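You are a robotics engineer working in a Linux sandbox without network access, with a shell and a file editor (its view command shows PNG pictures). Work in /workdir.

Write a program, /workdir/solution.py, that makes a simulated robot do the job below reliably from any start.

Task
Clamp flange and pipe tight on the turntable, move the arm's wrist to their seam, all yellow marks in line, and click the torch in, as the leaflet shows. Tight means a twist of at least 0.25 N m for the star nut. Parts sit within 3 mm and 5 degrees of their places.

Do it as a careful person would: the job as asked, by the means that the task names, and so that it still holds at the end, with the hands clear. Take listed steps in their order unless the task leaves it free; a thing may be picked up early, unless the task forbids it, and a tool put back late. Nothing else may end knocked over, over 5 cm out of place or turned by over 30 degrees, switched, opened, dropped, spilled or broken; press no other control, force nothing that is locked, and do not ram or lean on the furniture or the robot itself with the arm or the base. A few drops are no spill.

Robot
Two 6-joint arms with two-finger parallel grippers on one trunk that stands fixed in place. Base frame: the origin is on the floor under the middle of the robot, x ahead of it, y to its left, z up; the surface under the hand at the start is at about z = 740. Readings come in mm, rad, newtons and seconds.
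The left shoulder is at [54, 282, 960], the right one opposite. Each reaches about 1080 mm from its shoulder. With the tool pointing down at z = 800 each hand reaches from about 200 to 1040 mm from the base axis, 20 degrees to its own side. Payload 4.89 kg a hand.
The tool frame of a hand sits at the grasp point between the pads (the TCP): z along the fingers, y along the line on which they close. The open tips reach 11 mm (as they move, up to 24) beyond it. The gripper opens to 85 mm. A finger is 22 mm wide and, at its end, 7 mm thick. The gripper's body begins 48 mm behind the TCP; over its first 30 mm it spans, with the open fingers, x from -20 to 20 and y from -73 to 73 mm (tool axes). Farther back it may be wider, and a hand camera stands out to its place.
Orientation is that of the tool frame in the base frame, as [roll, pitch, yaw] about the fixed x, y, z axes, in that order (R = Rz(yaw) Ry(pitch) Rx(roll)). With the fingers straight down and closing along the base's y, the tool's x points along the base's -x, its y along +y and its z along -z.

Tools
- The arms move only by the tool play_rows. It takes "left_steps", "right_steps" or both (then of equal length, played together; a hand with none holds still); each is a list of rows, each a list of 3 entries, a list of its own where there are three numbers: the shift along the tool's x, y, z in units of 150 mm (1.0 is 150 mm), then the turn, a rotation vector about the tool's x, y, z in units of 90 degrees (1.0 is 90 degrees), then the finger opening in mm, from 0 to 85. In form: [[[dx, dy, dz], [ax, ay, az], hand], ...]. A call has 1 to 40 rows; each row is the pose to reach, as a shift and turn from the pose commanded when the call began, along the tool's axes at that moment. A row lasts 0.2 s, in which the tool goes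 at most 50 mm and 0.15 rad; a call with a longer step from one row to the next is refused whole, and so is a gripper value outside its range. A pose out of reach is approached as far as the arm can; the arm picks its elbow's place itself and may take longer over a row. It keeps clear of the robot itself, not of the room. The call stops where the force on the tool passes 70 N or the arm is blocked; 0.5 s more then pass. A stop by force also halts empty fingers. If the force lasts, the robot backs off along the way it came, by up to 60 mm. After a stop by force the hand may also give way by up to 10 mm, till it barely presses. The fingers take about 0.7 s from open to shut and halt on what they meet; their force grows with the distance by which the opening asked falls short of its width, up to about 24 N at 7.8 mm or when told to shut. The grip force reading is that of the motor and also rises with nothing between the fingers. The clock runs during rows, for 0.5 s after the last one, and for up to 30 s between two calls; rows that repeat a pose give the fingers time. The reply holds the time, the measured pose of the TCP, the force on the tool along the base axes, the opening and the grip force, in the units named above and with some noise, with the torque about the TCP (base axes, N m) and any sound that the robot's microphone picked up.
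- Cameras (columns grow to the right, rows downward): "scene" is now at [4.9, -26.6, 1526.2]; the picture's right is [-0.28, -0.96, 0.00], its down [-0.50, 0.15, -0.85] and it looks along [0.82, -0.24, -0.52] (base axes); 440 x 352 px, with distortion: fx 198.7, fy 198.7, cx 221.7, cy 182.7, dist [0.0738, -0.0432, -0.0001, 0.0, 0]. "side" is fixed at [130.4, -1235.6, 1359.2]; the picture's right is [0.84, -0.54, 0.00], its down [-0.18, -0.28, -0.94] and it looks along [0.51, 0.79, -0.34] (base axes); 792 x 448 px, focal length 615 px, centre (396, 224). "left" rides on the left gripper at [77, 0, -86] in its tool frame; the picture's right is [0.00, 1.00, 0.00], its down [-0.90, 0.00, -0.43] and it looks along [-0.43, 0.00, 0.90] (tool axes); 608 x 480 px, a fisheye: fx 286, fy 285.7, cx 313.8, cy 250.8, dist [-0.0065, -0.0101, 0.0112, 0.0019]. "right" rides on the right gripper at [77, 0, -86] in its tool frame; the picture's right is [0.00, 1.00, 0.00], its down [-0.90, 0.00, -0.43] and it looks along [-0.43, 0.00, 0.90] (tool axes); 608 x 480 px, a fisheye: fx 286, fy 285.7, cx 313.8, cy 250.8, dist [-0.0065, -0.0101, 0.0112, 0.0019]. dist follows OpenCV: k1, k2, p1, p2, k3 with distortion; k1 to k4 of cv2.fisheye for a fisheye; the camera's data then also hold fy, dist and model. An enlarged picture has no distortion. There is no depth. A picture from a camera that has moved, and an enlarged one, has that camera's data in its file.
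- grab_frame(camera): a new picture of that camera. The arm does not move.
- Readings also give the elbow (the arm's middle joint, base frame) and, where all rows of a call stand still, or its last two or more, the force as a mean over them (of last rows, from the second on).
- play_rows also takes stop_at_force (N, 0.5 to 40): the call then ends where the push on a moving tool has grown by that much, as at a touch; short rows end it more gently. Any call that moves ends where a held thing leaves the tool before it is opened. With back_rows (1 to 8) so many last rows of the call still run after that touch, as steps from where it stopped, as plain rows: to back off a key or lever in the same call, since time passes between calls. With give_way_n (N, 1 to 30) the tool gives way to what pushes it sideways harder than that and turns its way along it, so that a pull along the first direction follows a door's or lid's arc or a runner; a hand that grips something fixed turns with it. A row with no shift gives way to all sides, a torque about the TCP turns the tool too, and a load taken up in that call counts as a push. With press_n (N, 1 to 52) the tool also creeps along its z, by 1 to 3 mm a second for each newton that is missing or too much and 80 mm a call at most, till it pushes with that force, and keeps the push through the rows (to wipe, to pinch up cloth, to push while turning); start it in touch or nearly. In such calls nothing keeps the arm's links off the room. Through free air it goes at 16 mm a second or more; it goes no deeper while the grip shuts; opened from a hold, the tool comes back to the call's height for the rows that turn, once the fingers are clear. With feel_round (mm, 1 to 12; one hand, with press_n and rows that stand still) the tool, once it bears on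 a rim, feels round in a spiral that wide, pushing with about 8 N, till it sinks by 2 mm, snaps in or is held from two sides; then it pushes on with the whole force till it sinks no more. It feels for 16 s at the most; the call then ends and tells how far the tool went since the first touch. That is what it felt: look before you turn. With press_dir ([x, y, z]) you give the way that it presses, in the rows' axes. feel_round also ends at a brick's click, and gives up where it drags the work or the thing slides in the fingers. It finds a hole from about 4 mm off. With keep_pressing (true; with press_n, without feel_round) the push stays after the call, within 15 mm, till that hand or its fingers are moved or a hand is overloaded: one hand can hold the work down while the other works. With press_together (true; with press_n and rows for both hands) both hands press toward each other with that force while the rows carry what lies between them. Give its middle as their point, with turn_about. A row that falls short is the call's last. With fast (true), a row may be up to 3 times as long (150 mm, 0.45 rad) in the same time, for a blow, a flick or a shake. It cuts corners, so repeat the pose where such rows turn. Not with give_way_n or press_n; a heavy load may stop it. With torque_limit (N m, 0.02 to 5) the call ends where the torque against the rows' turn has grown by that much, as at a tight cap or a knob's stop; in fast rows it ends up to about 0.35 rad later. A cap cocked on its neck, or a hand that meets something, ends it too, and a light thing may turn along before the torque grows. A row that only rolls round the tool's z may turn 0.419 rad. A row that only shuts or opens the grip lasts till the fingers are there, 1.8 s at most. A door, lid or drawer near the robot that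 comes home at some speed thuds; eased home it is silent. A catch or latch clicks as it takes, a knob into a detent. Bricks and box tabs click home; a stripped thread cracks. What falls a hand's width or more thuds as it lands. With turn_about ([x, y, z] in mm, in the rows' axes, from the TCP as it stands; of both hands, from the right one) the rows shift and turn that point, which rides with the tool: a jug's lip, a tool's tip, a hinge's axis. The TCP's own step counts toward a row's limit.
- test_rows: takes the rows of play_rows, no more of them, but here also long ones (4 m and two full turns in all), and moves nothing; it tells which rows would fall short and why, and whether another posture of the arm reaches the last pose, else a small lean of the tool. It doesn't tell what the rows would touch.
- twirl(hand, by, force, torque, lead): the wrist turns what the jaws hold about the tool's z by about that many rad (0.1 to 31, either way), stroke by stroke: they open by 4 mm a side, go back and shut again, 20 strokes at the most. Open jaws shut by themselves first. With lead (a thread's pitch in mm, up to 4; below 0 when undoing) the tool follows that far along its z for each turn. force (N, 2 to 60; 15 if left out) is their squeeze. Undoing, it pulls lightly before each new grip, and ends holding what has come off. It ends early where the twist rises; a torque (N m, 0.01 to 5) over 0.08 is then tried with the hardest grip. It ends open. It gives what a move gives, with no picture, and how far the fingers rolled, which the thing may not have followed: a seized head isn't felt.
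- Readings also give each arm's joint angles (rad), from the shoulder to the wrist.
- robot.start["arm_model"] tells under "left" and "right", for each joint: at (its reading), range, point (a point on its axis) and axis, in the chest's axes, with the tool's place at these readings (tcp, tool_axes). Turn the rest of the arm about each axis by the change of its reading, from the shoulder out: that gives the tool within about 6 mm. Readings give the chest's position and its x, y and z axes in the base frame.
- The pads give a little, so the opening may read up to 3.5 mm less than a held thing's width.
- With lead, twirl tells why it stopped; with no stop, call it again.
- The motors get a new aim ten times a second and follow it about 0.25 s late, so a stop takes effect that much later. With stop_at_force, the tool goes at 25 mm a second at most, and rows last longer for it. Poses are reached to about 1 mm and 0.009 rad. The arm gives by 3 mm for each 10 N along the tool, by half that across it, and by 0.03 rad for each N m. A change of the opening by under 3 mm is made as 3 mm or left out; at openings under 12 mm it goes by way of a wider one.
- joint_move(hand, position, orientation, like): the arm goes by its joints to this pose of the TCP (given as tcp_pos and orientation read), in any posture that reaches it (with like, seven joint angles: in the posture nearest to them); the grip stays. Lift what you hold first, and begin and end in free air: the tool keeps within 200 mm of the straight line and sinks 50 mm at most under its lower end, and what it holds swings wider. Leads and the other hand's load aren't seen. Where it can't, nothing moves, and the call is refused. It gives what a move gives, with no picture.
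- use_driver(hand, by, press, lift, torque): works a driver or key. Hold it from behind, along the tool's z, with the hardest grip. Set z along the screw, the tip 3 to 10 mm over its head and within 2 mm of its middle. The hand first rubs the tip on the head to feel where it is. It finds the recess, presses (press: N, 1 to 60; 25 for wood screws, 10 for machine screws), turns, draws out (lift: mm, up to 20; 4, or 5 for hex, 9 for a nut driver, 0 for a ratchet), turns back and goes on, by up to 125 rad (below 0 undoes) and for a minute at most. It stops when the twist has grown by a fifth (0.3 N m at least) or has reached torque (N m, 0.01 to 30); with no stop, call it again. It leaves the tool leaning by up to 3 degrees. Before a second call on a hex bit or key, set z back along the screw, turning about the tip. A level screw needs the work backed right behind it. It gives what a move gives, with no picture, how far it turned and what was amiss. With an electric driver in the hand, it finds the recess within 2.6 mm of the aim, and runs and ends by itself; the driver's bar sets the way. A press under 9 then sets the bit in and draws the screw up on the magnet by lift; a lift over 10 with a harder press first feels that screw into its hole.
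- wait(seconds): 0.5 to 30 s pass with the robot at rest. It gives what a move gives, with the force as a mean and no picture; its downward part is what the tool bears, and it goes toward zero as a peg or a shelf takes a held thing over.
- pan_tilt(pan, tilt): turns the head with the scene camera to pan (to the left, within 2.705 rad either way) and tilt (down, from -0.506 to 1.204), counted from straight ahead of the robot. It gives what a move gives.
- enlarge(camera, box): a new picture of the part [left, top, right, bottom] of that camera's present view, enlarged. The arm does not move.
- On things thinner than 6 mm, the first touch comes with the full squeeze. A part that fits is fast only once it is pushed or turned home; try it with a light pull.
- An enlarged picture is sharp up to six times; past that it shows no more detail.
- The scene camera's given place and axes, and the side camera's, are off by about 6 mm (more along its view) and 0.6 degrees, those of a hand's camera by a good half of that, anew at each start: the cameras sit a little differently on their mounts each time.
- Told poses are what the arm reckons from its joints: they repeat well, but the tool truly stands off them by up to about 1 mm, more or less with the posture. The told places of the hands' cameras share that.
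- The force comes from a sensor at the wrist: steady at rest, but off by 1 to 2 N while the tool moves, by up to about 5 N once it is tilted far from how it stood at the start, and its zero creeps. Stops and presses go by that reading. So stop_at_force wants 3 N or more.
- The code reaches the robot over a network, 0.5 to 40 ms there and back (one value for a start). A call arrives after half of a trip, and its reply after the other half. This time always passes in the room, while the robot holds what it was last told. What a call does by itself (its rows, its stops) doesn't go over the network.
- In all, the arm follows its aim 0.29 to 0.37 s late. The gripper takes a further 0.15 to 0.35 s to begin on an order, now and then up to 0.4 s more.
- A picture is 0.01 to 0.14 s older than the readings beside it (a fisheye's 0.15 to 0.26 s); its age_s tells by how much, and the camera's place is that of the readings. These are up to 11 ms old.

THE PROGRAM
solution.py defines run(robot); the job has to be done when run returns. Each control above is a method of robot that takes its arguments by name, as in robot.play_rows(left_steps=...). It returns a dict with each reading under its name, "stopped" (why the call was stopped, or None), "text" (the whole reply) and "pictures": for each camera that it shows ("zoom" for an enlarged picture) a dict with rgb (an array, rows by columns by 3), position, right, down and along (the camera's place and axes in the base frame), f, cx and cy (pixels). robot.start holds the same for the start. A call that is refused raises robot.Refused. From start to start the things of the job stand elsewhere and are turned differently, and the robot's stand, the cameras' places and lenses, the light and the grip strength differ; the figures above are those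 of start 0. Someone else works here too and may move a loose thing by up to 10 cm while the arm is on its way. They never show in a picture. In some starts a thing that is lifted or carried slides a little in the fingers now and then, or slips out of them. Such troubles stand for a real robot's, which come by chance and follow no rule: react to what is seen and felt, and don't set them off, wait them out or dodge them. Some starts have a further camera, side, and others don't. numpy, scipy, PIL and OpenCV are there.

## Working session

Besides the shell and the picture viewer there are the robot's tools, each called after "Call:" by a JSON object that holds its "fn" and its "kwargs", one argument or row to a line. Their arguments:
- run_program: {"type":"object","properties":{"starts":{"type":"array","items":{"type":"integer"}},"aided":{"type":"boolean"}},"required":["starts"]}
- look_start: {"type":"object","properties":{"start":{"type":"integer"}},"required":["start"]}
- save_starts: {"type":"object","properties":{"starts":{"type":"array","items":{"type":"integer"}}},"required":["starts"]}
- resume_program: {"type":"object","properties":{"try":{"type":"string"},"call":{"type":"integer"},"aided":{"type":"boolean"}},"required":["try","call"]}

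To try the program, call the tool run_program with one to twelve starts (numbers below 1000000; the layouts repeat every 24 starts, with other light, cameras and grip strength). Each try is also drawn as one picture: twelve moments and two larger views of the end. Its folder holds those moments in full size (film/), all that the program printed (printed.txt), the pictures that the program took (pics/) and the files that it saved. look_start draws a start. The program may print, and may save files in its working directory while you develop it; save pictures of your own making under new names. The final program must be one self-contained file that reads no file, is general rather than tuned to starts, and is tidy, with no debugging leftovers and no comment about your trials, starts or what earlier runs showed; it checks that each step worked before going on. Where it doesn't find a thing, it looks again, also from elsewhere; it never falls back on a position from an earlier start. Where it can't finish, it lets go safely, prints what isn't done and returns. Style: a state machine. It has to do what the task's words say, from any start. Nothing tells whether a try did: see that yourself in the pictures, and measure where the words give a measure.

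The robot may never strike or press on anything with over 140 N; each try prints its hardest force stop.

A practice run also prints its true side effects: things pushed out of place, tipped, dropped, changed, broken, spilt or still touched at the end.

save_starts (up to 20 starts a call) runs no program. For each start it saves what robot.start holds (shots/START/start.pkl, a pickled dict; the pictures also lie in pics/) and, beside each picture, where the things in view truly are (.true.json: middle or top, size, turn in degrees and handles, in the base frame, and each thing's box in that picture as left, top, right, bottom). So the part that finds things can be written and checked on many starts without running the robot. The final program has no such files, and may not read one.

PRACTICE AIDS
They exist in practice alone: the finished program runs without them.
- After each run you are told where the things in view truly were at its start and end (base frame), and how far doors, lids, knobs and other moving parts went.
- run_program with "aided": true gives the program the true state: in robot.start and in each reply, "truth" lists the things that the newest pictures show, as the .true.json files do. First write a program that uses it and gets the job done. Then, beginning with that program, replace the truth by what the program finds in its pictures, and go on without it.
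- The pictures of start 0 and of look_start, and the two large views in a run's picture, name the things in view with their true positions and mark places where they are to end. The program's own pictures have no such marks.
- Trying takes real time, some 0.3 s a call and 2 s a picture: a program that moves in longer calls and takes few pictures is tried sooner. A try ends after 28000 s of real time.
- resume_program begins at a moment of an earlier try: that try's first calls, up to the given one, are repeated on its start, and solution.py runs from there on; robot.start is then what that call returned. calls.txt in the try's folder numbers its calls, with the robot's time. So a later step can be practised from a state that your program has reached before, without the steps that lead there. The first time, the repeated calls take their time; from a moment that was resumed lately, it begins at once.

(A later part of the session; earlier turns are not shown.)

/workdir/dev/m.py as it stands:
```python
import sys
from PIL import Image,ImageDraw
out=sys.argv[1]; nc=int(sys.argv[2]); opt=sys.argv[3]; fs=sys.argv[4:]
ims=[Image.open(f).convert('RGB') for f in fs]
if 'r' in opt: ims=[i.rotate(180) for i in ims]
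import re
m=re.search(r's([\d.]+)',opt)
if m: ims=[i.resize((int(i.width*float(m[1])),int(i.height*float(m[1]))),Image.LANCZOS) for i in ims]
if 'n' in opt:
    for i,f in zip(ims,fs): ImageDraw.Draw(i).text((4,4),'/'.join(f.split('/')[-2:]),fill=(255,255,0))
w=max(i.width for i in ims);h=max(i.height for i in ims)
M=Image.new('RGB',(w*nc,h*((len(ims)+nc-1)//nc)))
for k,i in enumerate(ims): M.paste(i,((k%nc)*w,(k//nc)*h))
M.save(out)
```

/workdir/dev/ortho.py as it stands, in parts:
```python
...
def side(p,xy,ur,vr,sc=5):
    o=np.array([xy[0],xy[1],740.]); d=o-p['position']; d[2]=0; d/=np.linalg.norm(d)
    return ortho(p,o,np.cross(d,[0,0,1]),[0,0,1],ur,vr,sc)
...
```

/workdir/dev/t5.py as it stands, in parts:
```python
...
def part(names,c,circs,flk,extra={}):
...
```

```bash
cd /workdir; d=$(ls -d runs/* | tail -1); cat $d/printed.txt | grep -v -E '^(left|chest|head)' | cut -c1-190; python3 dev/m.py my/a.png 2 n $d/g0.png $d/g1.png; tail -3 $d/calls.txt
```

```text
move left [ 500  420 1100] -> [499.5, 420.3, 1099.8] [-3.138, 0.005, 3.142] F [0.6, -0.4, 0.1] T [0.09, 0.07, -0.02] op 85.2 0.1 None t 1.9
move right [ 680 -250 1000] -> [679.9, -249.4, 999.1] [-3.14, 0.0, 3.142] F [0.4, 0.0, -0.1] T [-0.03, 0.07, -0.01] op 85.2 0.0 None t 3.2
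move right [ 680 -250  800] -> [679.7, -250.0, 800.6] [3.142, 0.0, 3.142] F [-0.3, 0.0, -0.1] T [-0.01, -0.06, -0.03] op 85.2 0.2 None t 4.8
wait [679.8, -250.2, 800.6] [3.142, 0.0, 3.142] [-0.1, 0.0, -0.1] [-0.03, 0.0, -0.02] 5.8
wait [679.8, -250.1, 800.6] [3.142, 0.0, 3.142] [0.2, 0.0, 0.1] [-0.04, 0.0, 0.0] 6.8
wait [679.8, -250.1, 800.6] [3.142, 0.0, 3.142] [-0.1, -0.2, -0.1] [-0.04, -0.01, -0.01] 9.3
rel [0, 0, 0] (0, 0, 0) [679.8, -250.1, 800.6] [3.142, 0.0, 3.142] 10.1
rel [0, 0, 0] (0, 0, 0) [679.8, -250.1, 800.6] [3.142, 0.0, 3.142] 10.9
rel [0, 0, 0] (0, 0, 0) [679.8, -250.1, 800.6] [3.142, 0.0, 3.142] 11.7
rel [0, 0, 0] (0, 0, 0) [679.8, -250.1, 800.6] [3.142, 0.0, 3.142] 12.6
rel [0.3, 0, 0] (0, 0, 0) [679.8, -250.1, 800.6] [3.142, 0.0, 3.142] 13.3
rel [0.3, 0, 0] (0, 0, 0) [679.8, -250.1, 800.6] [3.142, 0.0, 3.142] 14.2
rel [0.3, 0, 0] (0, 0, 0) [679.8, -250.1, 800.6] [3.142, 0.0, 3.142] 15.0
rel [0.3, 0, 0] (0, 0, 0) [679.8, -250.1, 800.6] [3.142, 0.0, 3.142] 15.8
rel [0.3, 0, 0] (0, 0, 0) [678.6, -250.0, 800.5] [3.142, 0.0, 3.142] 16.6
rel [0.3, 0, 0] (0, 0, 0) [678.7, -250.1, 800.5] [3.142, 0.0, 3.142] 17.4
rel [-0.3, 0, 0] (0, 0, 0) [678.6, -250.1, 800.5] [3.142, 0.0, 3.142] 18.2
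rel [-0.3, 0, 0] (0, 0, 0) [678.7, -250.1, 800.5] [3.142, 0.0, 3.142] 19.0
rel [-0.3, 0, 0] (0, 0, 0) [680.0, -250.1, 800.7] [3.142, 0.0, 3.142] 19.8
rel [-0.3, 0, 0] (0, 0, 0) [680.0, -250.1, 800.6] [3.142, 0.0, 3.142] 20.6
rel [-0.3, 0, 0] (0, 0, 0) [680.0, -250.0, 800.6] [3.142, 0.0, 3.142] 21.4
rel [-0.3, 0, 0] (0, 0, 0) [680.0, -250.1, 800.6] [3.142, 0.0, 3.142] 22.2
rel [0, 0.3, 0] (0, 0, 0) [680.0, -250.0, 800.6] [3.142, 0.0, 3.142] 23.0
rel [0, 0.3, 0] (0, 0, 0) [680.0, -250.0, 800.6] [3.142, 0.0, 3.142] 23.8
rel [0, 0.3, 0] (0, 0, 0) [680.1, -249.3, 800.8] [3.142, 0.0, 3.142] 24.6
rel [0, 0.3, 0] (0, 0, 0) [680.1, -249.4, 800.7] [3.142, 0.0, 3.142] 25.4
rel [0, 0, 0] [0.002, 0, 0] [680.1, -249.4, 800.7] [3.142, 0.0, 3.142] 26.2
rel [0, 0, 0] [0.002, 0, 0] [680.1, -249.4, 800.7] [3.142, 0.0, 3.142] 27.0
rel [0, 0, 0] [0.002, 0, 0] [680.1, -249.4, 800.7] [3.142, 0.0, 3.142] 27.8
rel [0, 0, 0] [0.002, 0, 0] [680.2, -249.3, 800.9] [-3.133, -0.001, -3.141] 28.6
wait [680.2, -249.3, 800.9] [-3.133, -0.001, -3.141] [0.0, -0.2, 0.0] [-0.02, -0.1, -0.19] 30.1
move right [ 680 -250  772] -> [680.3, -250.3, 771.8] [-3.141, 0.0, -3.141] F [0.2, 0.1, -0.5] T [-0.03, 0.02, -0.02] op 85.2 0.2 None t 31.6
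move right [ 680 -250  745] -> [679.9, -249.3, 751.4] [-3.141, 0.0, -3.141] F [-0.3, 0.5, 0.6] T [-0.08, 0.0, 0.01] op 85.2 0.2 stopped in row 17 (right hand): the force on the tool changed 
wait [679.9, -249.3, 751.4] [-3.141, 0.0, -3.141] [0.0, 0.4, 0.2] [0.01, 0.29, 0.15] 36.4
move right [ 680 -250  772] -> [680.0, -250.1, 771.4] [-3.141, 0.0, -3.141] F [-0.1, 0.2, -0.5] T [-0.02, -0.02, -0.04] op 70.0 0.0 None t 37.8
move right [ 680 -250  745] -> [680.1, -250.1, 756.8] [-3.141, 0.0, -3.141] F [-0.6, 0.2, 0.5] T [-0.02, -0.04, -0.01] op 70.4 0.7 stopped in row 12 (right hand): the force on the tool chang
wait [680.2, -250.1, 756.8] [-3.141, 0.0, -3.141] [-0.1, 0.2, 0.2] [-0.24, 0.29, 0.22] 41.8
move right [ 680 -250  772] -> [679.7, -250.1, 771.8] [3.135, 0.002, 3.142] F [-0.4, 0.3, -0.4] T [-0.03, -0.07, -0.06] op 58.0 0.2 None t 43.2
move right [ 680 -250  745] -> [680.0, -249.9, 760.0] [-3.141, 0.0, -3.142] F [0.0, 0.5, 0.5] T [-0.07, 0.03, -0.03] op 58.4 0.0 stopped in row 10 (right hand): the force on the tool changed
wait [680.0, -249.9, 760.0] [-3.141, 0.0, -3.142] [0.1, 0.2, 0.0] [0.02, 0.31, 0.04] 46.8
move right [ 680 -250  772] -> [680.1, -249.9, 771.6] [-3.141, 0.0, -3.142] F [0.0, 0.0, -0.5] T [-0.01, 0.01, -0.01] op 40.4 0.1 None t 48.2
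move right [ 680 -250  745] -> [680.2, -250.0, 763.0] [-3.141, 0.0, -3.142] F [-0.5, 0.5, 0.2] T [-0.08, -0.03, -0.01] op 40.4 0.1 stopped in row 8 (right hand): the force on the tool change
wait [680.2, -250.0, 763.0] [-3.141, 0.0, -3.142] [-0.4, 0.4, -0.2] [-0.37, 0.39, -0.19] 51.4
move right [ 680 -250  772] -> [679.6, -249.8, 772.0] [-3.141, 0.0, -3.142] F [-0.1, 0.0, -0.5] T [0.0, 0.0, -0.05] op 27.2 0.0 None t 53.4
move right [ 680 -250  745] -> [679.5, -249.8, 764.3] [-3.141, 0.0, -3.142] F [-0.1, 0.4, 0.3] T [-0.07, 0.02, -0.01] op 27.2 0.0 stopped in row 8 (right hand): the force on the tool changed
wait [679.6, -249.8, 764.3] [-3.141, 0.0, -3.142] [0.1, 0.4, -0.1] [0.23, 0.46, -0.09] 56.6
move right [ 680 -250  772] -> [680.3, -250.1, 772.0] [-3.141, 0.0, -3.142] F [-0.1, 0.2, -0.4] T [-0.05, -0.02, -0.02] op 15.2 0.0 None t 58.0
move right [ 680 -250  745] -> [680.4, -250.0, 765.0] [-3.141, 0.0, -3.142] F [0.1, 0.5, 0.4] T [-0.09, 0.01, -0.02] op 15.2 0.1 stopped in row 8 (right hand): the force on the tool changed 
wait [680.4, -250.0, 765.0] [-3.141, 0.0, -3.142] [0.3, 0.4, 0.1] [0.25, 0.29, 0.15] 61.1
move right [ 680 -250  772] -> [679.3, -250.4, 771.6] [-3.141, 0.0, -3.142] F [0.1, 0.2, -0.3] T [-0.04, 0.01, -0.02] op 0.0 18.4 None t 62.5
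move right [ 680 -250  745] -> [679.6, -250.5, 764.6] [-3.141, 0.0, -3.142] F [0.0, 0.4, 0.5] T [-0.05, 0.03, -0.02] op 0.0 17.3 stopped in row 7 (right hand): the force on the tool changed 
wait [679.6, -250.5, 764.6] [-3.141, 0.0, -3.142] [0.0, 0.3, 0.3] [-0.04, 0.3, 0.35] 65.5
time_s: 64.4
right_tcp_pos: [679.6, -250.5, 764.6]
right_orientation: [-3.141, 0.0, -3.142]
right_wrist_force: [0.0, 0.4, 0.5]
right_wrist_torque: [-0.05, 0.03, -0.02]
right_opening: 0.0
right_grip_force: 17.3
right_joint angles: [0.058, 0.665, 0.0, 1.73, 2.395, 1.571, 0.058]
right_elbow: [321.2, -398.0, 1294.0]
right joints allow a turn about the tool's z of: [2.967, -2.967]
stopped in row 7 (right hand): the force on the tool changed by as much as was asked; the commanded pose now lies on the row's line, as far along as the tool got
move right [ 680 -250  850] -> [679.6, -250.7, 849.8] [3.137, 0.005, -3.141] F [0.1, 0.6, -0.5] T [-0.1, 0.0, -0.02] op 60.4 0.1 None t 66.7
move right [706 -52 850] -> [706.5, -51.6, 850.1] [-3.14, -0.009, 3.14] F [0.1, -0.1, -0.2] T [0.02, 0.0, -0.02] op 60.4 0.0 None t 68.5
move right [706.  -52.  788.6] -> [706.7, -51.7, 788.3] [-3.14, 0.0, 3.14] F [0.1, 0.1, 0.1] T [-0.01, 0.0, 0.0] op 60.4 0.0 None t 69.9
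move right None -> [706.8, -51.8, 788.1] [-3.14, 0.002, 3.14] F [0.0, 0.2, -0.1] T [-0.05, -0.01, -0.01] op 0.0 15.9 None t 71.5
time_s: 71.5
right_tcp_pos: [706.8, -51.8, 788.1]
right_orientation: [-3.14, 0.002, 3.14]
right_wrist_force: [0.0, 0.2, -0.1]
right_mean force: [0.1, 0.18, -0.19]
right_wrist_torque: [-0.05, -0.01, -0.01]
right_opening: 0.0
right_grip_force: 15.9
right_joint angles: [0.337, 0.813, 0.0, 1.36, 2.173, 1.573, 0.339]
right_elbow: [349.1, -311.0, 1252.0]
right joints allow a turn about the tool's z of: [2.618, -3.316]
move right [706 -52 960] -> [705.6, -52.5, 960.4] [-3.14, 0.002, 3.14] F [0.0, 0.5, -1.0] T [-0.08, -0.02, -0.03] op 0.0 15.3 None t 73.3
move right [ 820 -130  960] -> [819.4, -129.7, 959.5] [3.135, 0.0, 3.14] F [-0.3, 0.6, -0.1] T [-0.1, -0.05, -0.01] op 0.0 15.4 None t 74.9
move right [ 820.  -130.   952.6] -> [820.6, -129.9, 952.7] [-3.14, -0.001, -3.134] F [-0.1, 0.3, 0.0] T [-0.05, 0.0, 0.0] op 0.0 15.7 None t 76.1
59 76.1 s play_rows
60 76.1 s grab_frame
61 76.2 s enlarge
```

View /workdir/my/a.png

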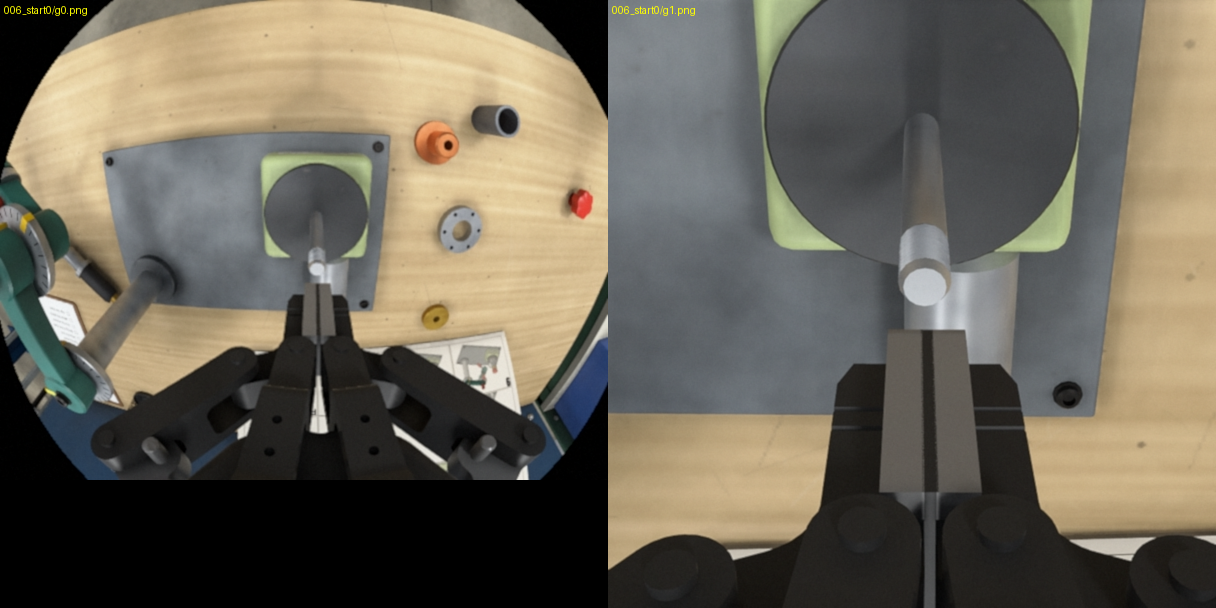

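```bash
cd /workdir; cat > dev/core0.py <<'EOF'
import numpy as np, time, pickle, cv2
from PIL import Image
from scipy.spatial.transform import Rotation
np.set_printoptions(precision=1,suppress=True,linewidth=200)
X,Y,Z=np.eye(3)
DOWN=np.diag([-1.,1,-1])
CAM_AXES=np.array([[0,1,0],[-.9026,0,-.4305],[-.4305,0,.9026]]).T
CAM_AT=np.array([76.7,0,-86.])
def unit(v): v=np.asarray(v,float); return v/np.linalg.norm(v,axis=-1,keepdims=True)
def turn(axis,deg): return Rotation.from_rotvec(unit(axis)*np.radians(deg)).as_matrix()
def tip(w): return np.interp(w,[0,15,27,40,58,70,85],[24.4,24.7,24,22.7,19.7,16.5,11.2])
def project(p,P):
    P=np.atleast_2d(np.array(P,float))-p['position']
    x,y,z=P@p['right'],P@p['down'],P@p['along']
    if p.get('model')=='fisheye':
        r=np.hypot(x,y)+1e-9; th=np.arctan2(r,z); k=p['dist']
        td=th*(1+k[0]*th**2+k[1]*th**4+k[2]*th**6+k[3]*th**8)
        return np.c_[p['cx']+p['f']*td*x/r,p['cy']+p['fy']*td*y/r]
    return np.c_[p['cx']+p['f']*x/z,p['cy']+p['f']*y/z]
class Hand:
    def __init__(s,robot,side):
        s.robot,s.side=robot,side; s.read(robot.start); s.aim=(s.p,s.R); s.grip=min(85,s.opening) if s.gf<3 else 0
        s.lens=dict(model='fisheye',f=286.,fy=285.7,cx=313.8,cy=250.8,dist=[-0.0065,-0.0101,0.0112,0.0019])
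    def read(s,r):
        s.r=r; h=s.side
        s.p=np.array(r[h+'_tcp_pos'],float); s.R=Rotation.from_euler('xyz',r[h+'_orientation']).as_matrix()
        s.opening=r[h+'_opening']; s.gf=r[h+'_grip_force']; s.F=np.array(r.get(h+'_mean force',r[h+'_wrist_force'])); s.T=np.array(r[h+'_wrist_torque'])
        return r
    def log(s,tag):
        r=s.r; extra=[l for l in r['text'].split('\n') if not l.startswith(('left','right_','right joints','chest','head','time_s'))]
        print(f"{r['time_s']:6.1f} {s.side[0]} {tag}",s.p,np.degrees(Rotation.from_matrix(s.R@DOWN).as_rotvec()),'F',s.F,'T',np.round(s.T,2).tolist(),'op',s.opening,s.gf,' '.join(extra)[:260])
    def play(s,way,grip=None,step=40,swing=.13,hold=0,**kw):
        if grip is not None: s.grip=grip
        poses=[]; p0,R0=s.aim
        for p,R in way:
            p=p0 if p is None else np.array(p,float); R=R0 if R is None else R
            rv=Rotation.from_matrix(R0.T@R).as_rotvec(); n=max(1,int(np.ceil(max(np.linalg.norm(p-p0)/step,np.linalg.norm(rv)/swing))))
            poses+=[(p0+(p-p0)*k/n,R0@Rotation.from_rotvec(rv*k/n).as_matrix()) for k in range(1,n+1)]; p0,R0=p,R
        poses+=[poses[-1]]*hold
        for i in range(0,len(poses),40):
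            p0,R0=s.aim; part=poses[i:i+40]
            rows=[[(R0.T@(p-p0)/150).tolist(),(Rotation.from_matrix(R0.T@R).as_rotvec()/(np.pi/2)).tolist(),float(s.grip)] for p,R in part]
            r=s.read(s.robot.play_rows(**{s.side+'_steps':rows},**kw))
            p,R=part[-1]; err=s.p-p; d=p-p0
            if r['stopped'] or 'press_n' in kw or 'give_way_n' in kw or np.linalg.norm(err)>2.5: s.aim=(s.p,s.R)
            else: s.aim=(p,R)
            if r['stopped']: break
        s.log('move'); return r
    def move(s,p=None,R=None,**kw): return s.play([(p,R)],**kw)
    def by(s,d,**kw): return s.move(s.aim[0]+np.array(d,float),**kw)
    def wait(s,t=.5): s.read(s.robot.wait(seconds=t)); s.log('wait')
    def call(s,name,**kw):
        s.read(getattr(s.robot,name)(hand=s.side,**kw)); s.aim=(s.p,s.R); s.log(name); return s.r
    def save(s,name,p):
        p=dict(p); p['tool']=(s.p,s.R); Image.fromarray(p['rgb']).save(name+'.png'); pickle.dump(p,open(name+'.pkl','wb'))
    def grab(s,name=None):
        r=s.robot.grab_frame(camera=s.side)
        if name: s.save(name,r['pictures'][s.side])
        return {t['name']:t for t in r.get('truth',[])}
    def zoom(s,target,half,name):
        A=s.R@CAM_AXES; c=dict(s.lens,position=s.p+s.R@CAM_AT,right=A[:,0],down=A[:,1],along=A[:,2])
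        u=project(c,target)[0]; w=max(51,286*half/np.linalg.norm(np.array(target)-c['position'])); u=np.clip(u,[w,w],[608-w,480-w])
        r=s.robot.enlarge(camera=s.side,box=[int(u[0]-w),int(u[1]-w),int(u[0]+w),int(u[1]+w)]); s.save(name,r['pictures']['zoom'])
        return {t['name']:t for t in r.get('truth',[])}
def side_zoom(robot,target,half,name):
    c=SIDE[0] if SIDE else robot.grab_frame(camera='side')['pictures']['side']; SIDE[:]=[c]
    u=project(c,target)[0]; w=max(38,c['f']*half/np.linalg.norm(np.array(target)-c['position']))
    r=robot.enlarge(camera='side',box=[int(u[0]-w*1.77),int(u[1]-w),int(u[0]+w*1.77),int(u[1]+w)]); Image.fromarray(r['pictures']['zoom']['rgb']).save(name+'.png')
    return {t['name']:t for t in r.get('truth',[])}
SIDE=[]
EOF
cat > dev/e3.py <<'EOF'
STUD=np.array([820,-130,740.])
def pick(h,name,guess,width,low,R=DOWN):
    c=np.array([guess[0],guess[1],740.])
    for k in range(3):
        h.move(c+Z*130,R,grip=min(85,width+25))
        t=h.grab()[name]; n=np.array([*t['centre'][:2],740.])
        if np.linalg.norm(n-c)<3: break
        c=n
    zt=R[:,2]
    h.move(c+Z*low-zt*tip(width)+Z*20,step=25); h.by(-Z*20,step=5,stop_at_force=5)
    h.move(grip=0); h.by(Z*30,step=15); print(h.grab().get(name))
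def run(robot):
    L,R=Hand(robot,'left'),Hand(robot,'right')
    L.move([500,420,1100],DOWN)
    R.move([700,-150,1050],DOWN)
    pick(R,'copper mandrel',(706,-52),27,26)
    up=26+tip(27)
    R.play([([*R.aim[0][:2],740+161+up+20],None),(STUD+Z*(161+up+20),None)],step=25)
    R.move(STUD+Z*(161+up+4),hold=2)
    print(R.zoom(STUD+Z*175,45,'m0').get('copper mandrel'))
    for off in (0,1,1.5,2,2.5):
        R.move(STUD+Z*(161+up+4)+X*off)
        R.by(-Z*24,step=2,stop_at_force=8); R.wait()
        R.move(STUD+Z*(161+up+4)+X*off,step=5)
    print(R.zoom(STUD+Z*175,45,'m1').get('copper mandrel'))
EOF
cat dev/core0.py dev/e3.py > solution.py
```

```text
(no output)
```

Call:
{"fn": "run_program", "kwargs": {
  "starts": [0],
  "aided": true
}}

```text
start 0: the program ran to its end; ended at 48 s after 33 calls; force stops 0; side effects: tp mandrel is still touched; picture: runs/007_start0/film.png
truly, at the start (base frame, mm): copper mandrel middle [706.0, -52.0, 758.0], turned -99.0 degrees; steel flange middle [851.0, 43.0, 746.0], turned 94.0 degrees; pipe stub middle [718.0, 58.0, 765.0], turned -52.0 degrees; brass clamp washer middle [983.0, 39.0, 745.0], turned -174.0 degrees; star nut middle [796.0, 250.0, 755.0], turned -110.0 degrees; teaching torch middle [893.0, -489.0, 756.0], turned -45.0 degrees; forearm middle [788.0, -352.0, 910.0], turned to 45.0 degrees (shut 15.0, open 120.0); wrist middle [743.0, -412.0, 901.0], turned to 0.0 degrees (shut 0.0, open 60.0); upper arm middle [856.0, -340.0, 945.0], turned to 90.0 degrees (shut -15.0, open 105.0)
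truly, at the end (base frame, mm): copper mandrel middle [821.0, -130.0, 923.0], turned -101.0 degrees; steel flange middle [851.0, 43.0, 746.0], turned 94.0 degrees; pipe stub middle [718.0, 58.0, 765.0], turned -52.0 degrees; brass clamp washer middle [983.0, 39.0, 745.0], turned -174.0 degrees; star nut middle [796.0, 250.0, 755.0], turned -110.0 degrees; teaching torch middle [893.0, -489.0, 756.0], turned -45.0 degrees; upper arm middle [856.0, -340.0, 945.0], turned to 90.0 degrees (shut -15.0, open 105.0); forearm middle [788.0, -352.0, 910.0], turned to 45.0 degrees (shut 15.0, open 120.0); wrist middle [743.0, -412.0, 901.0], turned to 0.0 degrees (shut 0.0, open 60.0); leaflet middle [1132.0, -21.0, 873.0], turned -87.0 degrees
truly, parts that move: forearm turns from 15 (shut) to 120 (open) degrees: 45 at the start, 45 to 45 on the way, 45 at the end; wrist turns from 0 (shut) to 60 (open) degrees: 0 at the start, 0 to 0 on the way, 0 at the end; upper arm turns from -15 (shut) to 105 (open) degrees: 90 at the start, 90 to 90 on the way, 90 at the end
, -0.02] op 26.4 24.1 
{'name': 'copper mandrel', 'centre': [820.0, -130.0, 923.0], 'size': [48.0, 48.0, 36.0], 'yaw': -99.0, 'tilt': 0, 'foot_top_z': [905.0, 941.0]}
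  16.4 r move [ 820.9 -130.   955.2] [-0.1  0.1  0. ] F [-0.1  0.  -2.5] T [0.02, -0.03, -0.01] op 26.4 23.7 
  19.5 r move [ 820.9 -129.8  930.6] [-0.1  0.1  0. ] F [ 0.  -0.2 -2.4] T [0.01, -0.01, -0.01] op 26.4 24.0 
  20.5 r wait [ 820.8 -129.8  930.7] [-0.1  0.1  0. ] F [ 0.1 -0.3 -2.4] T [0.04, 0.0, -0.01] op 26.4 23.4 
  22.1 r move [ 821.  -129.6  955. ] [-0.1  0.1  0. ] F [-0.1 -0.1 -3.3] T [0.01, -0.04, -0.02] op 26.4 23.8 
  22.9 r move [ 821.  -129.6  955.1] [-0.1  0.1  0. ] F [ 0.   0.1 -3.4] T [-0.03, -0.02, -0.03] op 26.4 24.2 
  25.9 r move [ 821.6 -129.8  931.3] [-0.1  0.1  0. ] F [-0.7  0.3 -2.1] T [-0.06, -0.01, 0.01] op 26.4 23.7 
  26.9 r wait [ 821.6 -129.8  931.4] [-0.1  0.1  0. ] F [-0.5  0.5 -2.4] T [-0.12, 0.0, -0.01] op 26.4 23.7 
  28.5 r move [ 822.  -129.8  954.6] [-0.1  0.1  0. ] F [ 0.2  0.5 -3. ] T [-0.09, 0.03, -0.01] op 26.4 24.2 
  29.3 r move [ 822.1 -129.8  955. ] [-0.1  0.1  0. ] F [ 0.4  0.4 -3. ] T [-0.08, 0.06, -0.02] op 26.4 23.5 
  32.3 r move [ 822.  -129.9  931.3] [-0.1  0.1  0. ] F [-0.3  0.  -2.3] T [-0.01, 0.02, 0.0] op 26.4 23.4 
  33.3 r wait [ 822.  -129.9  931.4] [-0.1  0.1  0. ] F [-0.3  0.  -2.4] T [-0.03, 0.06, 0.0] op 26.4 24.2 
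  34.9 r move [ 822.  -130.1  955. ] [-0.1  0.1  0. ] F [-0.4  0.1 -3.2] T [-0.02, -0.07, 0.0] op 26.4 23.7 
  35.7 r move [ 822.  -130.1  954.7] [-0.1  0.1  0. ] F [-0.2  0.1 -3. ] T [-0.02, -0.04, 0.01] op 26.4 23.1 
  38.7 r move [ 822.1 -129.8  930.5] [-0.1  0.1  0. ] F [-1.1  0.4 -2.2] T [-0.07, -0.02, 0.01] op 26.4 23.9 
  39.7 r wait [ 822.1 -129.8  930.6] [-0.1  0.1  0. ] F [-0.9  0.3 -2.6] T [-0.04, 0.03, 0.0] op 26.4 23.7 
  41.3 r move [ 822.7 -130.1  955.2] [-0.1 -0.   0. ] F [ 0.   0.6 -2.8] T [-0.09, 0.0, -0.02] op 26.4 23.9 
  42.1 r move [ 823.5 -130.2  954.9] [-0.1  0.1  0. ] F [-0.1  0.3 -2.8] T [-0.05, -0.01, 0.0] op 26.4 23.5 
  45.1 r move [ 822.5 -129.7  931.9] [-0.1  0.2  0. ] F [-1.7  0.3 -0.7] T [-0.03, 0.06, -0.02] op 26.0 23.8 
  46.1 r wait [ 822.5 -129.7  931.9] [-0.1  0.1  0. ] F [-2.   0.3 -0.8] T [-0.04, 0.07, -0.02] op 26.0 23.5 
  47.8 r move [ 823.  -130.3  955.4] [-0.1 -0.   0. ] F [ 0.  -0.1 -3. ] T [0.01, 0.02, -0.04] op 26.0 24.3 
{'name': 'copper mandrel', 'centre': [821.0, -130.0, 923.0], 'size': [48.0, 48.0, 36.0], 'yaw': -101.0, 'tilt': 4, 'foot_top_z': [904.0, 943.0]}
```

```bash
cd /workdir; d=$(ls -d runs/* | tail -1); python3 dev/m.py my/a.png 2 n $d/m0.png $d/m1.png; head -c 1500 $d/printed.txt; tail -3 $d/calls.txt
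```

```text
   1.9 l move [ 499.8  420.2 1099.6] [-0.2 -0.2 -0.1] F [ 0.5 -0.5  0.4] T [0.07, 0.07, -0.02] op 85.2 0.1 
   3.5 r move [ 699.9 -149.1 1049.8] [-0.1  0.1  0. ] F [-0.1 -0.6 -0.2] T [0.08, -0.05, -0.03] op 85.2 0.0 
   5.3 r move [706.9 -51.5 869.7] [-0.3  0.1  0. ] F [ 0.1  0.1 -0.1] T [-0.01, 0.02, 0.01] op 52.4 0.1 
   6.5 r move [706.6 -51.7 809.7] [-0.1  0.1  0. ] F [-0.1  0.1 -0.1] T [-0.02, 0.01, -0.01] op 52.4 0.0 
   7.9 r move [706.9 -51.8 790.2] [-0.1  0.1  0. ] F [0.3 0.4 0.2] T [-0.05, 0.04, 0.0] op 52.4 0.1 
   9.9 r move [706.9 -51.9 790.1] [-0.1  0.1  0. ] F [ 0.1  0.2 -0.1] T [-0.03, 0.0, 0.01] op 26.4 23.7 
  10.9 r move [706.6 -51.9 820.2] [-0.1  0.1  0. ] F [ 0.   0.2 -2.8] T [-0.03, 0.01, -0.01] op 26.4 23.4 
{'name': 'copper mandrel', 'centre': [705.0, -52.0, 788.0], 'size': [48.0, 48.0, 36.0], 'yaw': -99.0, 'tilt': 0, 'foot_top_z': [770.0, 806.0]}
  14.2 r move [ 820.7 -129.6  971.1] [-0.1  0.1  0. ] F [-0.7  0.6 -2.3] T [-0.1, -0.1, -0.02] op 26.4 23.7 
  15.4 r move [ 820.9 -130.   955.2] [-0.1  0.1  0. ] F [ 0.1 -0.  -2.7] T [0.01, -0.01, -0.02] op 26.4 24.1 
{'name': 'copper mandrel', 'centre': [820.0, -130.0, 923.0], 'size': [48.0, 48.0, 36.0], 'yaw': -99.0, 'tilt': 0, 'foot_top_z': [905.0, 941.0]}
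  16.4 r move [ 820.9 -130.   955.2] [-0.1  0.1  0. ] F [-0.1  0.  -2.5] T [0.02, -0.03, -0.01] op 26.4 23.7 
  19.5 r move [ 820.9 -129.8  930.6] [-0.1  0.1  0. ] F [ 0.  -0.2 -2.4] T [0.01, -0.01, -0.01] op 26.4 24.0 
  20.5 r wait [ 820.8 -129.8  93031 46.1 s wait
32 47.8 s play_rows
33 47.8 s enlarge
```

View /workdir/my/a.png

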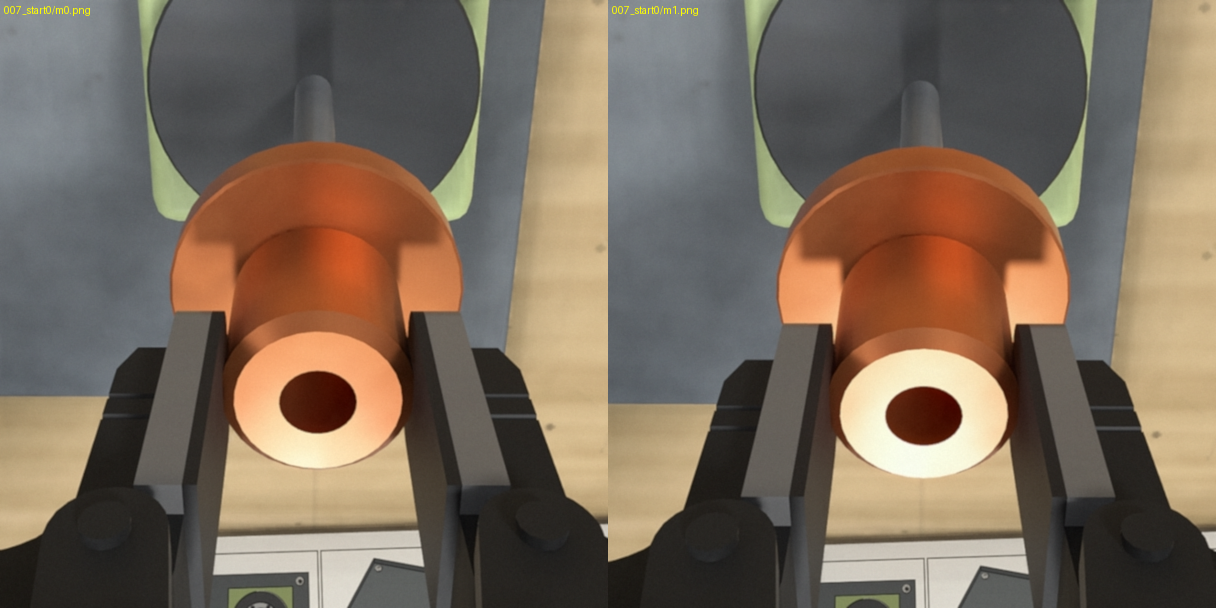

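```bash
cd /workdir; python3 - <<'EOF'
s=open('dev/core0.py').read()
s=s.replace("""            else: s.aim=(p,R)
""","""            else:
                steps=[q[0]-o[0] for o,q in zip([(p0,R0)]+part,part) if np.linalg.norm(q[0]-o[0])>.5]
                if steps and np.allclose(R,R0,atol=.006):
                    d=unit(steps[-1]); s.aim=(p+err-d*(err@d),s.R)
                else: s.aim=(p,R)
""")
s+='''
def stretch(side,p,R):
    sg=1 if side=='right' else -1
    v=np.array(p)-242*R[:,2]-[60,-420*sg,960]; az=np.arctan2(v[1],v[0])-np.arcsin(sg*133.5/np.hypot(*v[:2]))
    n=np.array([-np.sin(az),np.cos(az),0]); a5=unit(np.cross(R[:,2],n))
    return np.linalg.norm(v-99.7*a5-sg*133.5*n), np.degrees(np.arctan2(a5@R[:,1],-a5@R[:,0]))
def outward(side,p,tilt):
    sg=1 if side=='right' else -1
    az=np.degrees(np.arctan2(p[1]+420*sg,p[0]-60))
    return turn(Z,az)@turn(Y,-tilt)@DOWN
'''
open('dev/core0.py','w').write(s)
EOF
cat > dev/e3.py <<'EOF'
STUD=np.array([820,-130,740.])
def pick(h,name,guess,width,low,tilt=0):
    c=np.array([guess[0],guess[1],740.])
    for k in range(3):
        R=outward(h.side,c,tilt) if tilt else DOWN
        g=c+Z*(low+11*np.sin(np.radians(tilt)))-R[:,2]*tip(width)
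        h.move(g+Z*70,R,grip=min(85,width+22))
        t=h.grab()[name]; n=np.array([*t['centre'][:2],740.])
        if np.linalg.norm(n-c)<3: break
        c=n
    print(stretch(h.side,g,R))
    h.move(g+Z*8,R,step=25); h.move(g,R,step=5,stop_at_force=5)
    h.move(grip=0); h.by(Z*65,step=20); print(h.grab().get(name))
    return R.T@(g-c)
def stack(R,name,up,seat,width):
    R.play([([*R.aim[0][:2],740+161+up+15],None),(STUD+Z*(161+up+15),DOWN)],step=30)
    R.move(STUD+Z*(161+up+4),DOWN,hold=1)
    print(R.zoom(STUD+Z*175,45,name[:5]+'0').get(name))
    R.move(STUD+Z*(seat+up),DOWN,step=5,stop_at_force=8)
    if width:
        R.move(grip=width+14); R.move(STUD+Z*200,DOWN); print(R.zoom(STUD+Z*100,55,name[:5]+'1').get(name))
def run(robot):
    L,R=Hand(robot,'left'),Hand(robot,'right')
    up=26+tip(27)
    R.move(STUD+Z*(67+up-2),DOWN,step=5,stop_at_force=8)
    R.move(grip=42); R.move(STUD+Z*200,DOWN); print(R.zoom(STUD+Z*100,55,'man1').get('copper mandrel'))
    R.move([800,30,940])
    pick(R,'steel flange',(851,43),58,3); stack(R,'steel flange',3+tip(58),92,58)
    R.move([720,50,940])
    pick(R,'pipe stub',(718,58),34,22); stack(R,'pipe stub',22+tip(34),85,34)
    R.move([650,-300,1000])
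    L.move([800,200,950],DOWN)
    for name,at,w,low,tilt,to in(('brass clamp washer',(983,39),40,1,24,(720,0,740)),('star nut',(796,250),37,3,0,(720,90,740))):
        off=pick(L,name,at,w,low,tilt)
        Rt=outward('left',to,tilt) if tilt else DOWN
        g=np.array(to)+Rt@off
        L.move(g+Z*65,Rt,step=30); L.move(g+Z*5,Rt,step=20); L.move(g-Z*3,Rt,step=3,stop_at_force=4); L.move(grip=w+16); L.by(Z*80); print(L.grab().get(name))
    L.move([500,420,1000],DOWN)
    R.move([700,0,950])
    pick(R,'brass clamp washer',(720,0),40,2); stack(R,'brass clamp washer',2+tip(40),135,40)
    R.move([720,90,940])
    pick(R,'star nut',(720,90),37,4); stack(R,'star nut',4+tip(37),150,0)
    print(side_zoom(robot,STUD+Z*150,60,'s0').get('star nut'))
EOF
cat dev/core0.py dev/e3.py > solution.py
```

```text
(no output)
```

Call:
{"fn": "resume_program", "kwargs": {
  "try": "007_start0",
  "call": 11,
  "aided": true
}}

```text
start 0: the program ran to its end; ended at 131 s after 92 calls; force stops 1, the hardest at 73 N; side effects: tp nut is still touched; picture: runs/008_start0/film.png
truly, at the start (base frame, mm): copper mandrel middle [706.0, -52.0, 758.0], turned -99.0 degrees; steel flange middle [851.0, 43.0, 746.0], turned 94.0 degrees; pipe stub middle [718.0, 58.0, 765.0], turned -52.0 degrees; brass clamp washer middle [983.0, 39.0, 745.0], turned -174.0 degrees; star nut middle [796.0, 250.0, 755.0], turned -110.0 degrees; teaching torch middle [893.0, -489.0, 756.0], turned -45.0 degrees; forearm middle [788.0, -352.0, 910.0], turned to 45.0 degrees (shut 15.0, open 120.0); wrist middle [743.0, -412.0, 901.0], turned to 0.0 degrees (shut 0.0, open 60.0); upper arm middle [856.0, -340.0, 945.0], turned to 90.0 degrees (shut -15.0, open 105.0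)
truly, at the end (base frame, mm): copper mandrel middle [820.0, -130.0, 825.0], turned -99.0 degrees; steel flange middle [790.0, 40.0, 746.0], turned -134.0 degrees; pipe stub middle [820.0, -130.0, 840.0], turned -54.0 degrees; brass clamp washer middle [820.0, -130.0, 870.0], turned 174.0 degrees; star nut middle [820.0, -130.0, 911.0], turned -110.0 degrees; teaching torch middle [893.0, -489.0, 756.0], turned -45.0 degrees; upper arm middle [856.0, -340.0, 945.0], turned to 90.0 degrees (shut -15.0, open 105.0); forearm middle [788.0, -352.0, 910.0], turned to 45.0 degrees (shut 15.0, open 120.0); wrist middle [743.0, -412.0, 901.0], turned to 0.0 degrees (shut 0.0, open 60.0); leaflet middle [1132.0, -21.0, 873.0], turned -87.0 degrees
truly, parts that move: forearm turns from 15 (shut) to 120 (open) degrees: 45 at the start, 45 to 45 on the way, 45 at the end; wrist turns from 0 (shut) to 60 (open) degrees: 0 at the start, 0 to 0 on the way, 0 at the end; upper arm turns from -15 (shut) to 105 (open) degrees: 90 at the start, 90 to 90 on the way, 90 at the end
15.0]}
 112.9 r move [ 819.9 -129.7  899.9] [0.1 0.1 0.1] F [ 0.1  0.5 -0.8] T [-0.08, 0.02, -0.01] op 39.6 24.3 stops so far: 1, the hardest at 73 N
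 114.1 r move [ 819.9 -129.7  899.9] [0.1 0.  0.1] F [ 0.1  0.4 -0.1] T [-0.06, 0.01, -0.01] op 54.4 0.1 stops so far: 1, the hardest at 73 N
 115.1 r move [ 819.4 -130.   940. ] [0.1 0.  0.1] F [ 0.1  0.3 -0.9] T [-0.06, 0.02, -0.02] op 54.4 0.1 stops so far: 1, the hardest at 73 N
{'name': 'brass clamp washer', 'centre': [820.0, -130.0, 870.0], 'size': [40.0, 40.0, 10.0], 'yaw': 174.0, 'tilt': 0, 'foot_top_z': [865.0, 875.0]}
 117.5 r move [720.9  90.1 939.2] [-0.  -0.   0.1] F [ 0.2  0.  -0.6] T [0.0, 0.02, 0.0] op 54.0 0.1 stops so far: 1, the hardest at 73 N
 119.3 r move [720.3  89.4 837.6] [-0.  -0.   0.1] F [-0.2  0.5  0.1] T [-0.11, -0.07, -0.01] op 59.2 0.0 stops so far: 1, the hardest at 73 N
(np.float64(725.2904085240827), np.float64(28.484130052592768))
 120.5 r move [719.9  90.4 775.4] [-0.   0.  -0.4] F [ 0.1  0.5 -0.1] T [-0.09, 0.03, -0.02] op 59.2 0.0 stops so far: 1, the hardest at 73 N
 121.5 r move [719.8  90.5 767.1] [0.1 0.  0.1] F [-0.1  0.6 -0.1] T [-0.08, -0.01, -0.04] op 59.2 0.0 stops so far: 1, the hardest at 73 N
 123.5 r move [719.7  90.4 767.5] [0.1 0.  0.1] F [-0.3  0.6 -0.1] T [-0.12, -0.02, -0.04] op 38.8 23.6 stops so far: 1, the hardest at 73 N
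 124.9 r move [719.6  90.4 832.2] [0.1 0.  0.1] F [ 0.1  0.3 -0.9] T [-0.06, 0.01, -0.05] op 38.8 23.8 stops so far: 1, the hardest at 73 N
{'name': 'star nut', 'centre': [720.0, 90.0, 820.0], 'size': [40.0, 40.0, 30.0], 'yaw': -110.0, 'tilt': 0, 'foot_top_z': [805.0, 835.0]}
 128.1 r move [ 820.7 -130.3  944.4] [0.1 0.  0.2] F [ 0.1  0.8 -1. ] T [-0.15, 0.01, -0.04] op 38.8 24.2 stops so far: 1, the hardest at 73 N
 129.1 r move [ 819.9 -130.5  931.8] [0.1 0.  0.1] F [ 0.2  0.2 -0.8] T [-0.05, 0.04, -0.03] op 38.8 24.4 stops so far: 1, the hardest at 73 N
{'name': 'star nut', 'centre': [821.0, -131.0, 920.0], 'size': [40.0, 40.0, 30.0], 'yaw': -110.0, 'tilt': 0, 'foot_top_z': [904.0, 935.0]}
 130.8 r move [ 819.1 -129.9  923.4] [-0.  -0.   0.2] F [-3.4  1.   0.6] T [-0.12, -0.02, -0.01] op 38.8 24.1 stops so far: 1, the hardest at 73 N stopped in row 4 (right hand): the force on the tool changed by as much as was asked; the commanded pose now lies on the row's line, as far along as the tool got
{'name': 'star nut', 'centre': [820.0, -130.0, 911.0], 'size': [40.0, 40.0, 30.0], 'yaw': -110.0, 'tilt': 0, 'foot_top_z': [896.0, 926.0]}
```

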